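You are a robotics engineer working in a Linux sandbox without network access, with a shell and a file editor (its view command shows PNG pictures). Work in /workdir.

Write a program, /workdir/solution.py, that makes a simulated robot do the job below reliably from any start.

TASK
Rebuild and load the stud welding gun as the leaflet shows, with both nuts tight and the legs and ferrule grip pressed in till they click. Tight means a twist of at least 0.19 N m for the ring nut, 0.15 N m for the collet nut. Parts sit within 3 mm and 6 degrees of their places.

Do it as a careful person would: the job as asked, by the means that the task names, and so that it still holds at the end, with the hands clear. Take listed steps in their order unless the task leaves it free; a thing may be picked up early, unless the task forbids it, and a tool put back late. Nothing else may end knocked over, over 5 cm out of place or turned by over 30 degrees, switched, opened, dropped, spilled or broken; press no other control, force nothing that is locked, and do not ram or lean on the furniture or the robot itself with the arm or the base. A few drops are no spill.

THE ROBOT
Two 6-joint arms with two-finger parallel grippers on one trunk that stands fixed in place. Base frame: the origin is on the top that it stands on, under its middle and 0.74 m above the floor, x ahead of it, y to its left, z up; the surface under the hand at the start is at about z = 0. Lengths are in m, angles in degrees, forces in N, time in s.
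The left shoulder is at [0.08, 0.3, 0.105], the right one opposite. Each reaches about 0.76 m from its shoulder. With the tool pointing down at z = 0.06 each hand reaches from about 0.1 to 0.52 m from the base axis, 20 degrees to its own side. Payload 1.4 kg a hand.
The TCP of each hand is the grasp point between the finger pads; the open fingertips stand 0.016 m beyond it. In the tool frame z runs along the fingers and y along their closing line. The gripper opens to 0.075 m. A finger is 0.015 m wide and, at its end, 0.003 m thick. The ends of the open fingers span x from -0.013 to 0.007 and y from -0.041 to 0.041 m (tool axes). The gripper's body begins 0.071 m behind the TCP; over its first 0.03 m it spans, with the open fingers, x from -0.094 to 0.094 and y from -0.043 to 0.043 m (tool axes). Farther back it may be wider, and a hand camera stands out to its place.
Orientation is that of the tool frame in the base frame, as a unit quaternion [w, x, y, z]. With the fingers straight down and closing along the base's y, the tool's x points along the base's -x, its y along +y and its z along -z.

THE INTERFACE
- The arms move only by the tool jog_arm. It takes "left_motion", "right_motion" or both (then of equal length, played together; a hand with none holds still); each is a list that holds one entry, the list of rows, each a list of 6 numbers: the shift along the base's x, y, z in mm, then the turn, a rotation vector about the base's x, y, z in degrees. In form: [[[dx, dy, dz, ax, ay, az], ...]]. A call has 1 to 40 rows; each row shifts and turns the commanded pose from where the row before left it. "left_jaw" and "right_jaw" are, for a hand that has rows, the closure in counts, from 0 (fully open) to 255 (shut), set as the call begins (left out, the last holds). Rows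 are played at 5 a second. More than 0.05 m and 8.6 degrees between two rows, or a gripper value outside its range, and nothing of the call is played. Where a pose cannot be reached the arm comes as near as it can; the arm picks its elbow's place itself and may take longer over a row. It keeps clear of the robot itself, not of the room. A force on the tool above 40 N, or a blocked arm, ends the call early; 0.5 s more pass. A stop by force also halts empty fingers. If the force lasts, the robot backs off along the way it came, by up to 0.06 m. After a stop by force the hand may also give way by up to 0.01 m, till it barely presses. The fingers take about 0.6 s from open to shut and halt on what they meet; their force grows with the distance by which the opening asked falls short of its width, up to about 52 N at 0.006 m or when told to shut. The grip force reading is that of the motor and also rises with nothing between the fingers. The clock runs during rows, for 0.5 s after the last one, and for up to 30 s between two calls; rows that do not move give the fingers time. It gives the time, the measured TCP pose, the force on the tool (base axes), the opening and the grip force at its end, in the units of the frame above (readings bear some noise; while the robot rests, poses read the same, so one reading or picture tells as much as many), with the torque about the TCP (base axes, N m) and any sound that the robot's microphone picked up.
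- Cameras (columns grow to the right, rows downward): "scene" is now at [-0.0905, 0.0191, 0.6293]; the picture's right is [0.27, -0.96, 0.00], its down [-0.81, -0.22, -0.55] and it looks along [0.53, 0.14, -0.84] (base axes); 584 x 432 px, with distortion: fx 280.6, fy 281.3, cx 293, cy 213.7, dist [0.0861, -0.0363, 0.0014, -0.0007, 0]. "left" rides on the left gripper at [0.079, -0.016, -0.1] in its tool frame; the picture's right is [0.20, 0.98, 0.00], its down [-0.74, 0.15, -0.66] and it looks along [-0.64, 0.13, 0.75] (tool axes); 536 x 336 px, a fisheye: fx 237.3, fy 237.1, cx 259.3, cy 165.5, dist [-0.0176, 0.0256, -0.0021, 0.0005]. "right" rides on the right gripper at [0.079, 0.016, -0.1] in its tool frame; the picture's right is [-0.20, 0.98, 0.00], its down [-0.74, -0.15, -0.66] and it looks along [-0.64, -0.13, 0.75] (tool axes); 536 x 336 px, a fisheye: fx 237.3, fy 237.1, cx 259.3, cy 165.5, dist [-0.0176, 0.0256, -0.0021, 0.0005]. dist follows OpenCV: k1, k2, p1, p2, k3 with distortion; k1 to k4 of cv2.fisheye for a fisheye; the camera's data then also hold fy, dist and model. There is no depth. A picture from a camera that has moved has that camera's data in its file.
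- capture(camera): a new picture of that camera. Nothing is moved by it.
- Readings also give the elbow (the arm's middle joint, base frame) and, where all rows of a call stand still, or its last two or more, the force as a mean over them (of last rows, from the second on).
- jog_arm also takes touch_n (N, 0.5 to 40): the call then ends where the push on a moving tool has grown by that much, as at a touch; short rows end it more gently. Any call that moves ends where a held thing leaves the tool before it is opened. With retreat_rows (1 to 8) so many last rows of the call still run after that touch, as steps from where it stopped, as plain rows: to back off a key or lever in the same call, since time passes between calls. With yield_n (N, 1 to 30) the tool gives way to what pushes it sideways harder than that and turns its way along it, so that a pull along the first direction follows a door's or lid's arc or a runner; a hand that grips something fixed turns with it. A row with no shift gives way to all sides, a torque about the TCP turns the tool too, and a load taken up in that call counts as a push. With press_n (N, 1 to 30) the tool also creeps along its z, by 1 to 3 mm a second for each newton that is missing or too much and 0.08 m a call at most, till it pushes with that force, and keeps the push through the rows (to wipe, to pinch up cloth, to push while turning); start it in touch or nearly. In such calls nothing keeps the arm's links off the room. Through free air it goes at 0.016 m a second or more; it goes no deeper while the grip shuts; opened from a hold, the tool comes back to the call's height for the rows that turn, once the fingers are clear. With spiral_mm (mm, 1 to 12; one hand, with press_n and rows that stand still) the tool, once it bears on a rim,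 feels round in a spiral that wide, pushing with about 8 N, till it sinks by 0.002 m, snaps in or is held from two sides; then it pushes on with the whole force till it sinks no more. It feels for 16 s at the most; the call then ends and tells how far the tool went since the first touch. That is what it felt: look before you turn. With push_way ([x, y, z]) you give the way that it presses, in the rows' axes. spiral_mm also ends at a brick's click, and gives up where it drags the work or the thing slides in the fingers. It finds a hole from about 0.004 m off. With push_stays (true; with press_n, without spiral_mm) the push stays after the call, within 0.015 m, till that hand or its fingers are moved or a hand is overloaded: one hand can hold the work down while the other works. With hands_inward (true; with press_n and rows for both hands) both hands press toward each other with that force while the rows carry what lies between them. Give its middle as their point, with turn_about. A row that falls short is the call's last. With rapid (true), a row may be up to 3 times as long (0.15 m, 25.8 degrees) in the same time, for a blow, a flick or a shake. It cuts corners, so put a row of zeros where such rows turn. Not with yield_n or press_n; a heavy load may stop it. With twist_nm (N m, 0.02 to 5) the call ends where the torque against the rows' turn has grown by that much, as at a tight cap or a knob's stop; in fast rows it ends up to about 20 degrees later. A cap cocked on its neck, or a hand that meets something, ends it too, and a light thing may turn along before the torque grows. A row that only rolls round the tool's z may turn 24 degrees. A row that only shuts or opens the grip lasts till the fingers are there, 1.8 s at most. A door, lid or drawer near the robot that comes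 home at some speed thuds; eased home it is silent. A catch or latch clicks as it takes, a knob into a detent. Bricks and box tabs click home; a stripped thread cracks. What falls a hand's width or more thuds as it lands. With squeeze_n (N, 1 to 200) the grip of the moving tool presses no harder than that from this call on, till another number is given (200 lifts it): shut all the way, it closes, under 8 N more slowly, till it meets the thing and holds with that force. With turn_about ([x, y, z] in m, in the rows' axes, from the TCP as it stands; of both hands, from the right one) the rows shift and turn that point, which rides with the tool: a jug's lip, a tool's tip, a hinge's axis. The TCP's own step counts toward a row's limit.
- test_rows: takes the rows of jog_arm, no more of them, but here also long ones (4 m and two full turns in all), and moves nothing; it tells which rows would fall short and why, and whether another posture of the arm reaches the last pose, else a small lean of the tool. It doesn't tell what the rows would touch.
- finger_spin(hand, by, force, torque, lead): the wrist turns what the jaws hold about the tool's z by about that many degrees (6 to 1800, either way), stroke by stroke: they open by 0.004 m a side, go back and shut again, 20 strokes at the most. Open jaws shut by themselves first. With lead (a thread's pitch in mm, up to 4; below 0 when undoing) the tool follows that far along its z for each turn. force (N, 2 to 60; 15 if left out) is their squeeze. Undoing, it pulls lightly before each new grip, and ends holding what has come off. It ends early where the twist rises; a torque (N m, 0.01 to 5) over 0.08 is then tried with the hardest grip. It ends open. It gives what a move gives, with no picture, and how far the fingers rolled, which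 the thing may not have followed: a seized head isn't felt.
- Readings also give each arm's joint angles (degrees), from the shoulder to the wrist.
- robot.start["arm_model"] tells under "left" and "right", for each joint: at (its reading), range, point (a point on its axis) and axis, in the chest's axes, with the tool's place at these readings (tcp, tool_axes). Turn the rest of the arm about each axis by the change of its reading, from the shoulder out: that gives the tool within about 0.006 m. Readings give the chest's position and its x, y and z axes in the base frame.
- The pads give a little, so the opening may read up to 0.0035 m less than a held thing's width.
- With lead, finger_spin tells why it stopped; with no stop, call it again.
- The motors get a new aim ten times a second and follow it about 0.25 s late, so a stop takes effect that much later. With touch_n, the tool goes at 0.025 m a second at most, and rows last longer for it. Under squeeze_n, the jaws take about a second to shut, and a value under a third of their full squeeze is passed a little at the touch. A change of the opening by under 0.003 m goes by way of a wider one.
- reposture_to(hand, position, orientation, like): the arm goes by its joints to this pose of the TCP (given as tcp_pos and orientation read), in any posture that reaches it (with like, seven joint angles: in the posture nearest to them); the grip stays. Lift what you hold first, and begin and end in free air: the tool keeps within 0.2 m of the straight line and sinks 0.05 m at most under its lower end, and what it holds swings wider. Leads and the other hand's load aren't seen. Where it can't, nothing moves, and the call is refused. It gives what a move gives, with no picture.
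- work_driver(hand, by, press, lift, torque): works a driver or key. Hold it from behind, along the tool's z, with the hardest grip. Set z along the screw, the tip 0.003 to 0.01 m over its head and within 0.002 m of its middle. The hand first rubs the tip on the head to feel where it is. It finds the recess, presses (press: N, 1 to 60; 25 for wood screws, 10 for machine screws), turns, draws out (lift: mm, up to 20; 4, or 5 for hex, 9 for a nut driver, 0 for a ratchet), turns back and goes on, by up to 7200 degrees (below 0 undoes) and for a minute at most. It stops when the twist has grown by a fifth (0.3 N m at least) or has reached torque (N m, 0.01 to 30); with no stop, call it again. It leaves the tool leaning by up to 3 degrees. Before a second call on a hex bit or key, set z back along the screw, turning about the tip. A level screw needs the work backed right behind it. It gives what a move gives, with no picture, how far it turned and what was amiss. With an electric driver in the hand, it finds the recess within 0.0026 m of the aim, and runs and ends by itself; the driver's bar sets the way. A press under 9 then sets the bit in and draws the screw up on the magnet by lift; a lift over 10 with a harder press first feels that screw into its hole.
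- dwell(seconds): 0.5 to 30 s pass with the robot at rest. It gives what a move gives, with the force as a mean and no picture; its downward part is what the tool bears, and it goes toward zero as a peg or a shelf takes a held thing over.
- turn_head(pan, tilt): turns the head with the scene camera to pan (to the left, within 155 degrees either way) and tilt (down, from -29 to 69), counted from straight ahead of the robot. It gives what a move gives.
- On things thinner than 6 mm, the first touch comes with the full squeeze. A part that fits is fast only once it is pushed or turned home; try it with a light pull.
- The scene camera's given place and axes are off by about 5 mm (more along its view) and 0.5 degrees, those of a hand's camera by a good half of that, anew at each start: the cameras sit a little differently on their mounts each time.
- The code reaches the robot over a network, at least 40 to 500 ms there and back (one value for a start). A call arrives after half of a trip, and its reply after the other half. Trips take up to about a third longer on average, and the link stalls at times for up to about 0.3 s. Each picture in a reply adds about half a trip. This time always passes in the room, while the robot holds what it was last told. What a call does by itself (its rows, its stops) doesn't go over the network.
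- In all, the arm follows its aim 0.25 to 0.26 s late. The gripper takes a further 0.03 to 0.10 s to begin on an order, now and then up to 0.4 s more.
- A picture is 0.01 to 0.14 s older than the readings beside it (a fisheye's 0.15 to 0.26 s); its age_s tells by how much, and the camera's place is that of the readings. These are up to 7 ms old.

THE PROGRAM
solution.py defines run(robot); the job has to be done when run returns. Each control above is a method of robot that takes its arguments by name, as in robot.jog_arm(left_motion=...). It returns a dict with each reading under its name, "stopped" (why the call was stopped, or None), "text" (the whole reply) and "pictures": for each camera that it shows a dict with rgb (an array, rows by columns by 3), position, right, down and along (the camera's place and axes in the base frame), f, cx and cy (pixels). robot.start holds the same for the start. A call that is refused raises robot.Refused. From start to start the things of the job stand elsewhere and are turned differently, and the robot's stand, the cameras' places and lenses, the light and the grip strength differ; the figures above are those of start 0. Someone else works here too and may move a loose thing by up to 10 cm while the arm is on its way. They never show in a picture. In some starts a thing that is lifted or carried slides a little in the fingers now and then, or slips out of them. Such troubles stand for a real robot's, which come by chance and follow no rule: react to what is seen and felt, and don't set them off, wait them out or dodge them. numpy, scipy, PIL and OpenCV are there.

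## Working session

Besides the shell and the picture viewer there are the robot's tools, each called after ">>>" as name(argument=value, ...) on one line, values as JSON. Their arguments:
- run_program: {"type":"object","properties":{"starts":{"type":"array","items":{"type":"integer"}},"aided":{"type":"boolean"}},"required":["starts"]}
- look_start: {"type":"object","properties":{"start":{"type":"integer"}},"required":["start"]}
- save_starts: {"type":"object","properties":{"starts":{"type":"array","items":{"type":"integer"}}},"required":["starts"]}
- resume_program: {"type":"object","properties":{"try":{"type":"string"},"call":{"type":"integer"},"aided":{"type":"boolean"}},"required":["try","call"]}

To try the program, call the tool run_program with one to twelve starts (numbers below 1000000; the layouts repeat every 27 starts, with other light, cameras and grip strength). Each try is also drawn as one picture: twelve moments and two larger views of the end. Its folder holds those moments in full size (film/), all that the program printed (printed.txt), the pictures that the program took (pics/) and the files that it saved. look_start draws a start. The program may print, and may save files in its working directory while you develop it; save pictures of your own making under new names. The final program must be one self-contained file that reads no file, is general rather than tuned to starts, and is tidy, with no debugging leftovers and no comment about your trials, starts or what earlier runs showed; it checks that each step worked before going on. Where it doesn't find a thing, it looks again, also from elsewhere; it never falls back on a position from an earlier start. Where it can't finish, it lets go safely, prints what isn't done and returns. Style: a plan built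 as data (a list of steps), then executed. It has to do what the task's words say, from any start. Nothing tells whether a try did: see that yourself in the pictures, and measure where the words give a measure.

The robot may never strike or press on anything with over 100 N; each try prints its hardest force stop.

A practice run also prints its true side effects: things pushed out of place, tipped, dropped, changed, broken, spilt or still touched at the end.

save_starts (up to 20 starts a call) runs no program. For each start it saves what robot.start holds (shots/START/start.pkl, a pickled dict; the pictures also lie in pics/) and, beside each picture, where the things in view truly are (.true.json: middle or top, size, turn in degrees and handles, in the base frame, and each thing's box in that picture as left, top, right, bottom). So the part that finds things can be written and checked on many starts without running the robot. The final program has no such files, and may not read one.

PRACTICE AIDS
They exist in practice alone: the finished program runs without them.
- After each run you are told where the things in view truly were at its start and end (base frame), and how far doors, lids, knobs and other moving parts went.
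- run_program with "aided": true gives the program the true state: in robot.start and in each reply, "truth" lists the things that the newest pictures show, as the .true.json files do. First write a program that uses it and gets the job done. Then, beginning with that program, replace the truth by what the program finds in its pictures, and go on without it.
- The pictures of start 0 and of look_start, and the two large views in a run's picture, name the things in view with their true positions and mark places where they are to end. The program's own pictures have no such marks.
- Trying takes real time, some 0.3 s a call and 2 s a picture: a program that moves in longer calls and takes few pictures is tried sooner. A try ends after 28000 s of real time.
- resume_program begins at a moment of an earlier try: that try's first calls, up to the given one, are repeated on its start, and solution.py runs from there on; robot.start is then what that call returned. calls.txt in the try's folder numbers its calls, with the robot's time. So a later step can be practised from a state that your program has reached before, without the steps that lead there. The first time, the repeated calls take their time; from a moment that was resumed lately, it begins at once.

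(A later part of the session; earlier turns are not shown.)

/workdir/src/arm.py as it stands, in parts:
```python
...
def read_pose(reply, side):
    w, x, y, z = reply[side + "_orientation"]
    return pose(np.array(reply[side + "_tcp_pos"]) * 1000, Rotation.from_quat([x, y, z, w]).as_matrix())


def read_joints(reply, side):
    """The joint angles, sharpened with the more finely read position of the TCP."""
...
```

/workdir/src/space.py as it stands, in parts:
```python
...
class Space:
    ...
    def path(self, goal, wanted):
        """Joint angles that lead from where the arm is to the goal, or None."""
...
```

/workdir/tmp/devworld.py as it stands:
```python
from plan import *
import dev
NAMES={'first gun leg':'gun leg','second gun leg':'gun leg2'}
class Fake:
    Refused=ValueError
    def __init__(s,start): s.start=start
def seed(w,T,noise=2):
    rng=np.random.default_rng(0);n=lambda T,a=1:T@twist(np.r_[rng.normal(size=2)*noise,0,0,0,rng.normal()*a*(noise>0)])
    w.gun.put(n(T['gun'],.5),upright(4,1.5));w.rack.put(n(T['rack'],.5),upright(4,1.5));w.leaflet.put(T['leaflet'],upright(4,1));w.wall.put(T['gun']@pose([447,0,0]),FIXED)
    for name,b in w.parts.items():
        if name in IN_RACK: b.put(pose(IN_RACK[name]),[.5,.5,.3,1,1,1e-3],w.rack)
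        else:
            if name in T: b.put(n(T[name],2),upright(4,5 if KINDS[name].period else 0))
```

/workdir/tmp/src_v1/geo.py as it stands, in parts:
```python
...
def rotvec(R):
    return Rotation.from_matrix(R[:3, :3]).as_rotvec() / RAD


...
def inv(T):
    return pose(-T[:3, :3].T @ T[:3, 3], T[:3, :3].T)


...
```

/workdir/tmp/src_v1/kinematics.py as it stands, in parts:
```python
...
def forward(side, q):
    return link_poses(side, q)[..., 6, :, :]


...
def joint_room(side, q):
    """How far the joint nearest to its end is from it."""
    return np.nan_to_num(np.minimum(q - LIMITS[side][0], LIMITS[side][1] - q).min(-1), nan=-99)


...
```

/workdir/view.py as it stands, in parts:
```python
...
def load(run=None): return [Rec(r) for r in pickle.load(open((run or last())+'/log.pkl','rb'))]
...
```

View /workdir/runs/029_start21/film.png

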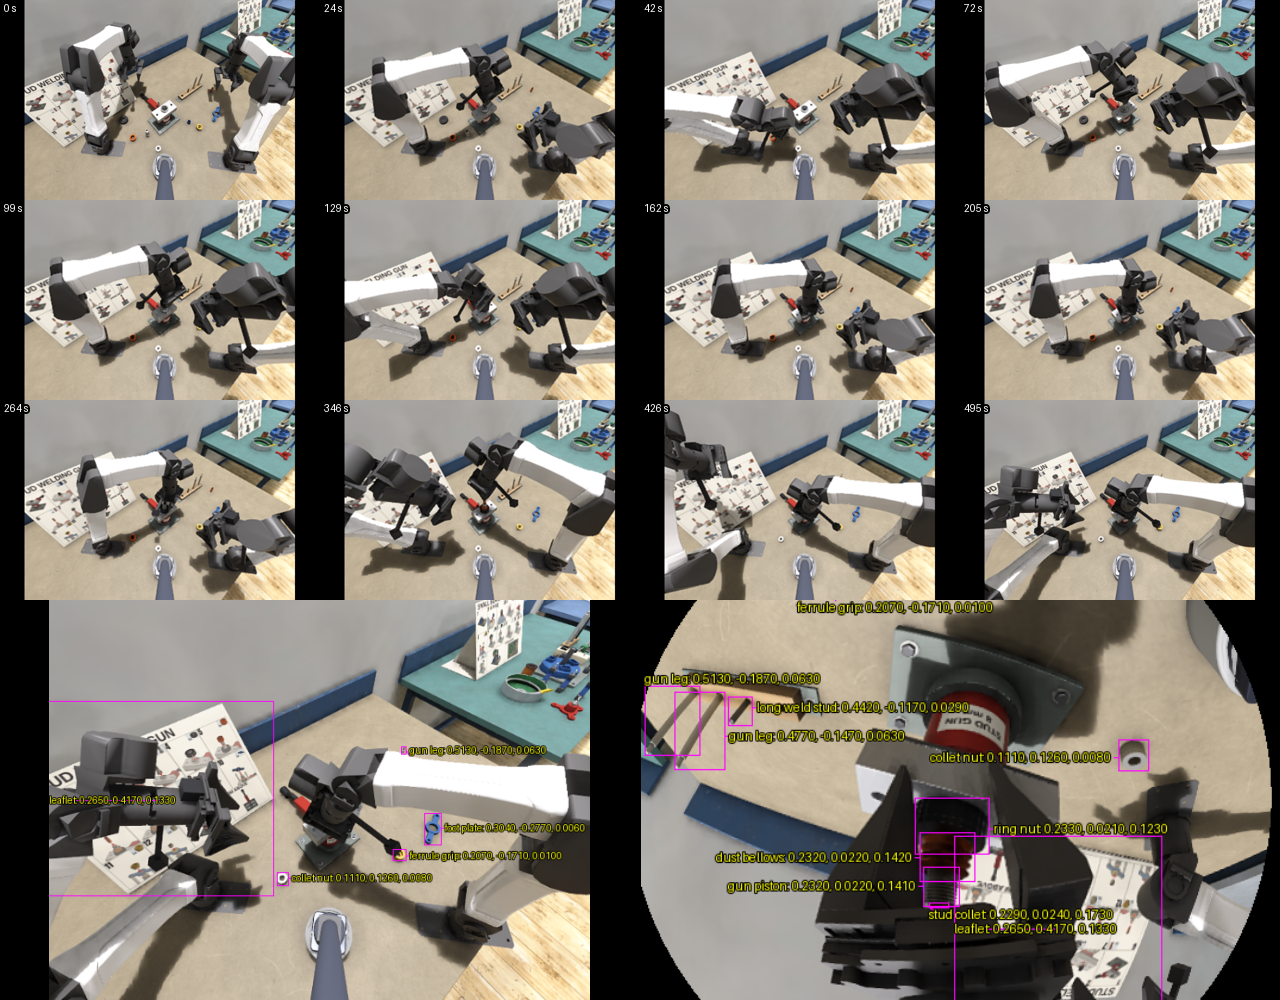

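```bash
cd /workdir && cp solution.py tmp/sol_dev.py && cat > tmp/t.py <<'E'
from dev import *
from devworld import *
M=pickle.load(open('runs/029_start3/moves.pkl','rb'))
for m in M:
    if m['side']=='right' and m['call']<420:
        A,B=forward('right',m['a1']),forward('right',m['q1'])
        print(m['call'],m['tag'][:9],len(m['path']),m['free'],m['done'],'q',m['q1'].round(),'cmd-meas',(A[:3,3]-B[:3,3]).round(),rotvec(inv(B)@A).round(1),'minroom %.1f'%joint_room('right',m['path']).min())
E
./py tmp/t.py | head -30
cat > solution.py <<'E'
import sys
sys.path[:0]=['/workdir/tmp']
from harness import *
def run(robot):
    def go(rows,**k):
        r=robot.jog_arm(right_motion=[rows+[[0]*6]*2],**k);print(np.array(r['right_tcp_pos'])*1000,rotvec(read_pose(r,'right')@inv(T0)),read_joints(r,'right'),r['stopped'],{k:v for k,v in r.items() if 'reach' in k});return r
    T0=read_pose(robot.start,'right');print(T0[:3,3])
    go([[-20,0,0,0,0,0]]*4)
    r=go([[0,0,15,0,0,0]]*6);print(r['text'][:900])
    go([[0,0,-15,0,0,0]]*3)
    go([[0,0,-15,0,0,0]]*1)
    print('through')
    go([[0,0,15,0,0,0]]*7+[[0,0,-15,0,0,0]]*5)
    print('small')
    go([[0,0,15,0,0,0]]*2);
    for i in range(5): go([[0,0,3,0,0,0]]*1)
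    go([[0,0,-15,0,0,0]]*3)
E
```

```text
1 plunge sp 14 True True q [ 48. -10. -20. -12.   8.  10.] cmd-meas [-2.  3.  6.] [-0.3 -1.4 -0.9] minroom 6.5
15 plunge sp 3 True True q [ 51.  -1. -19. -21.   5.   8.] cmd-meas [ 2.  3. -2.] [ 0.1 -0.   0.1] minroom 12.4
30 gun pisto 3 True True q [ 51.   7. -20. -29.   8.   5.] cmd-meas [ 4.  2. -1.] [-0.1 -0.1  0.5] minroom 21.2
89 ring nut 4 True True q [ 37.   6. -27. -14.  25.  27.] cmd-meas [-1. -3.  3.] [-0.1 -0.7 -0.5] minroom 12.6
145 dust bell 3 True True q [ 43.  14. -29. -22.  22.  22.] cmd-meas [3. 3. 0.] [ 0.2 -0.4 -0.4] minroom 14.0
175 stud coll 10 True True q [ 79. -39.  28. -41. -22. -21.] cmd-meas [-0.  0. -0.] [-0.1 -0.5 -0.1] minroom 20.7
189 stud coll 10 True True q [ 69.  -9. -20. -10. -10. -18.] cmd-meas [-1. -1. -1.] [-0.1  0.3 -0.5] minroom 7.9
206 collet nu 6 True True q [ 51.   8. -21. -27.   8.   5.] cmd-meas [3. 2. 0.] [-0.5 -0.8 -0.6] minroom 9.3
238 collet nu 4 True True q [ 37.   5. -26. -15.  25.  26.] cmd-meas [-3. -4.  4.] [-0.5 -0.7 -0.8] minroom 12.8
309 long weld 7 True True q [  7.  -0.  -2. -18.  56.  66.] cmd-meas [-3. -1.  2.] [-0.3 -0.9 -1.1] minroom 13.2
323 long weld 5 True True q [ 16. -24.  20. -36.  46.  39.] cmd-meas [-2. -2.  0.] [-0.4 -0.3 -0.8] minroom 17.3
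350 first gun 5 True False q [  7.  -1.  -0. -20.  56.  64.] cmd-meas [-3. -2.  1.] [-0.7 -0.3 -0.5] minroom 14.1
364 first gun 26 True False q [ 77. -40.  28. -45. -20. -19.] cmd-meas [-1. -2. -3.] [-0.3  0.6 -0.8] minroom 4.8
368 first gun 16 True True q [-13. -35.   6. -12.  -1.  -1.] cmd-meas [-3. -2.  3.] [-0.9 -0.2 -0.8] minroom 10.0
369 first gun 17 True True q [ 60.   8. -21. -27.  -5. -11.] cmd-meas [1. 1. 1.] [-0.4 -0.5 -0.7] minroom 10.4
397 second gu 11 True True q [ 43. -26.  30. -28.  38.  53.] cmd-meas [-2. -2.  0.] [-0.7 -0.8 -1. ] minroom 24.8
399 second gu 5 True True q [ 45. -26.  35. -33.  37.  51.] cmd-meas [-1. -1. -3.] [-0.8  0.4 -0.3] minroom 27.2
401 second gu 1 True True q [ 45. -25.  35. -33.  38.  51.] cmd-meas [-4. -1.  0.] [-1.1 -0.5 -0.7] minroom 30.4
402 second gu 20 True True q [ 45. -24.  52. -51.  37.  52.] cmd-meas [-2. -2. -4.] [-0.6  0.1 -1.1] minroom 31.4
404 second gu 1 True True q [ 45. -24.  52. -52.  37.  51.] cmd-meas [-2. -2.  0.] [-0.5 -0.9 -0.7] minroom 32.6
405 second gu 1 True True q [ 45. -24.  52. -52.  37.  52.] cmd-meas [-3. -3. -1.] [-0.8 -0.2 -0.5] minroom 32.6
407 second gu 8 True True q [ 45. -25.  45. -42.  37.  52.] cmd-meas [-1. -1.  6.] [ 0.2 -0.9 -1.2] minroom 33.6
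411 second gu 15 True False q [ 59.  34. -38. -35.  -5. -12.] cmd-meas [ 3. -2.  3.] [-0.4 -0.4 -0.8] minroom 33.9
416 second gu 7 True False q [ 57.  35. -36. -37.   1.  -3.] cmd-meas [ 1. -2.  3.] [-0.6 -0.6 -0.9] minroom 33.4
```

>>> run_program(starts=[0], aided=true)

```text
start 0: the program ran to its end; ended at 15 s after 12 calls; force stops 0; side effects: none; picture: runs/030_start0/film.png
truly, at the start (base frame, m): plunge spring middle [0.274, 0.303, 0.011], turned -62.0 degrees; gun piston middle [0.202, 0.465, 0.029], turned -114.0 degrees; dust bellows middle [0.445, 0.298, 0.011], turned -103.0 degrees; stud collet middle [0.171, 0.168, 0.019], turned 14.0 degrees; long weld stud middle [0.33, -0.095, 0.029], turned -90.0 degrees; foot plate middle [0.358, 0.032, 0.006], turned 22.0 degrees; ceramic ferrule middle [0.177, -0.135, 0.008], turned -148.0 degrees; ring nut middle [0.316, 0.484, 0.008], turned -40.0 degrees; collet nut middle [0.417, 0.228, 0.008], turned -96.0 degrees; gun leg middle [0.33, -0.145, 0.063], turned -90.0 degrees; gun leg middle [0.33, -0.195, 0.063], turned -90.0 degrees; ferrule grip middle [0.41, -0.078, 0.01], turned -79.0 degrees; leaflet middle [0.587, 0.433, 0.133], turned -87.0 degrees
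truly, at the end (base frame, m): plunge spring middle [0.274, 0.303, 0.011], turned -62.0 degrees; gun piston middle [0.202, 0.465, 0.029], turned -114.0 degrees; dust bellows middle [0.445, 0.298, 0.011], turned -103.0 degrees; stud collet middle [0.171, 0.168, 0.019], turned 14.0 degrees; long weld stud middle [0.33, -0.095, 0.029], turned -90.0 degrees; foot plate middle [0.358, 0.032, 0.006], turned 22.0 degrees; ceramic ferrule middle [0.177, -0.135, 0.008], turned -148.0 degrees; ring nut middle [0.316, 0.484, 0.008], turned -40.0 degrees; collet nut middle [0.417, 0.228, 0.008], turned -96.0 degrees; gun leg middle [0.33, -0.145, 0.063], turned -90.0 degrees; gun leg middle [0.33, -0.195, 0.063], turned -90.0 degrees; ferrule grip middle [0.41, -0.078, 0.01], turned -79.0 degrees; leaflet middle [0.587, 0.433, 0.133], turned -87.0 degrees
its end (1 is at the shoulder); short by 0.015 m and 0.0 degrees)'}
time_s: 3.1
left_tcp_pos: [0.3977, 0.2948, 0.1224]
left_orientation: [-0.006, -0.001, 1.0, -0.005]
left_force: [1.2, 0.3, 0.3]
left_ft_torque: [0.0, 0.01, -0.05]
left_width: 0.0749
left_grip_force: 0.1
left_joint angles: [0.5, 25.4, 0.0, 74.2, 81.2, 89.4, 0.6]
left_elbow: [0.1948, 0.2974, 0.3448]
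right_tcp_pos: [0.3161, -0.295, 0.1703]
right_orientation: [-0.012, 0.0, 1.0, 0.003]
right_force: [-2.4, -0.9, -1.7]
right_ft_torque: [0.02, -0.01, 0.03]
right_width: 0.0751
right_grip_force: 0.1
right_joint angles: [0.6, 8.2, 0.0, 85.8, 87.5, 89.5, 0.7]
right_elbow: [0.1182, -0.2999, 0.3651]
right hand out of reach, approached as far as the arm can: row 4 (row 4: joint 4 at its end (1 is at the shoulder); short by 0.015 m and 0.0 degrees)
right joints allow a turn about the tool's z of: [120.0, -120.0]
chest position: [-0.0, 0.0001, 0.105]
chest axes: [[1.0, 0.0, 0.0], [0.0, 1.0, 0.0], [0.0, 0.
[ 317.4 -295.3  126.5] [0.12 0.34 0.11] [  0.6    8.11   5.92 -12.1    0.5   -0.7 ] None {}
[ 317.9 -295.6  112.6] [ 0.11  0.11 -0.  ] [  0.56   8.13   9.01 -15.42   0.47  -0.69] None {}
through
[ 316.  -295.4  169.8] [ 0.12 -0.23  0.11] [ 0.59  8.17 -4.12 -2.59  0.49 -0.7 ] None {'right hand out of reach, approached as far as the arm can': 'row 5 (row 5: joint 4 at its end (1 is at the shoulder); short by 0.014 m and 0.0 degrees)'}
small
[ 315.6 -295.7  170.4] [ 0.11 -0.11 -0.  ] [ 0.51  8.09 -4.18 -2.47  0.51 -0.7 ] None {'right hand out of reach, approached as far as the arm can': 'row 1 (row 1: joint 4 at its end (1 is at the shoulder); short by 0.014 m and 0.0 degrees)'}
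[ 315.9 -295.6  171.5] [ 0.11 -0.23 -0.  ] [ 0.53  8.11 -4.48 -2.29  0.52 -0.7 ] None {}
[ 315.9 -295.6  171.5] [ 0.11 -0.23 -0.  ] [ 0.53  8.11 -4.48 -2.29  0.52 -0.7 ] None {'right hand out of reach, approached as far as the arm can': 'row 1 (row 1: joint 4 at its end (1 is at the shoulder); short by 0.005 m and 0.0 degrees)'}
[ 315.9 -295.5  171.9] [ 0.11 -0.46 -0.  ] [ 0.54  7.92 -4.39 -2.41  0.53 -0.71] None {}
[ 315.9 -295.5  172. ] [ 0.11 -0.46 -0.  ] [ 0.54  7.91 -4.4  -2.41  0.53 -0.71] None {'right hand out of reach, approached as far as the arm can': 'row 1 (row 1: joint 4 at its end (1 is at the shoulder); short by 0.005 m and 0.0 degrees)'}
[ 315.4 -295.3  173. ] [ 0.   -0.69  0.11] [ 0.65  7.63 -4.37 -2.4   0.43 -0.71] None {}
[ 316.5 -295.8  132.6] [-0.   -0.57 -0.  ] [  0.57   7.03   5.57 -11.66   0.38  -0.7 ] None {}
```

```bash
cd /workdir && cp tmp/sol_dev.py solution.py && ./py tmp/show.py 029_start3 -t | awk '$0~/gun leg/' | cut -c1-120 | sed -n 1,60p; grep -n "^34[6-9] \|^35[01] \|^40[7-9] \|^41[0-6] " runs/029_start3/calls.txt
```

```text
103 left first gun leg 354 finger:0.53 rack:0.74 leg:0.78
104 left first gun leg 356 finger:0.53 rack:0.81 leg:0.78
105 left first gun leg 358 finger:0.53 rack:0.78 leg:0.79
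106 left first gun leg 362 finger:0.35 rack:0.78 leg:0.77 leg:0.77
107 left first gun leg 371 finger:0.35 body:0.80 rack:0.82 leg:0.70 leg:0.70
108 right first gun leg 372 finger:0.71 body:0.71
109 left first gun leg 374 finger:0.35 body:0.76 rack:0.83 leg:0.69 leg:0.71
110 right first gun leg 375 finger:0.72 body:0.71
111 left first gun leg 381 finger:0.35 body:0.80 rack:0.82 leg:0.72 leg:0.72
112 right first gun leg 382 finger:0.72 body:0.72
113 left first gun leg 393 finger:0.48 body:0.77 rack:0.83 leg:0.68
114 right first gun leg 394 finger:0.72 body:0.69 leg:0.66
115 scene first gun leg 395 rack:0.48 body:0.64
116 right second gun leg 398 finger:0.33 rack:0.78 body:0.72 leg:0.87
117 right second gun leg 400 finger:0.33 rack:0.75 body:0.72 leg:0.82
118 right second gun leg 403 finger:0.38 rack:0.71 body:0.73 leg:0.75
119 right second gun leg 408 finger:0.26 rack:0.74 body:0.72 leg:0.87 leg:0.88
120 right second gun leg 444 finger:0.25 body:0.67 leg:0.77 leg:0.77
121 left second gun leg 445 finger:0.46 body:0.70 rack:0.40 leg:0.61
122 right second gun leg 447 finger:0.24 body:0.68 leg:0.76 leg:0.76
123 left second gun leg 448 finger:0.47 body:0.72 rack:0.46 leg:0.67
124 left second gun leg 457 finger:0.55 body:0.72 rack:0.46 leg:0.88
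125 right second gun leg 458 finger:0.37 body:0.72 leg:0.75
126 scene second gun leg 459 rack:0.52 body:0.69
346:346 711.3 s capture
347:347 712.4 s capture
348:348 713.4 s capture
349:349 716.7 s jog_arm
350:350 718.3 s jog_arm
351:351 719.8 s jog_arm
407:407 848.9 s jog_arm
408:408 849.5 s capture
409:409 854.0 s jog_arm
410:410 858.4 s jog_arm
411:411 860.0 s jog_arm
412:412 861.5 s jog_arm
413:413 863.0 s jog_arm
414:414 865.9 s jog_arm
415:415 868.7 s jog_arm
416:416 870.2 s jog_arm
```

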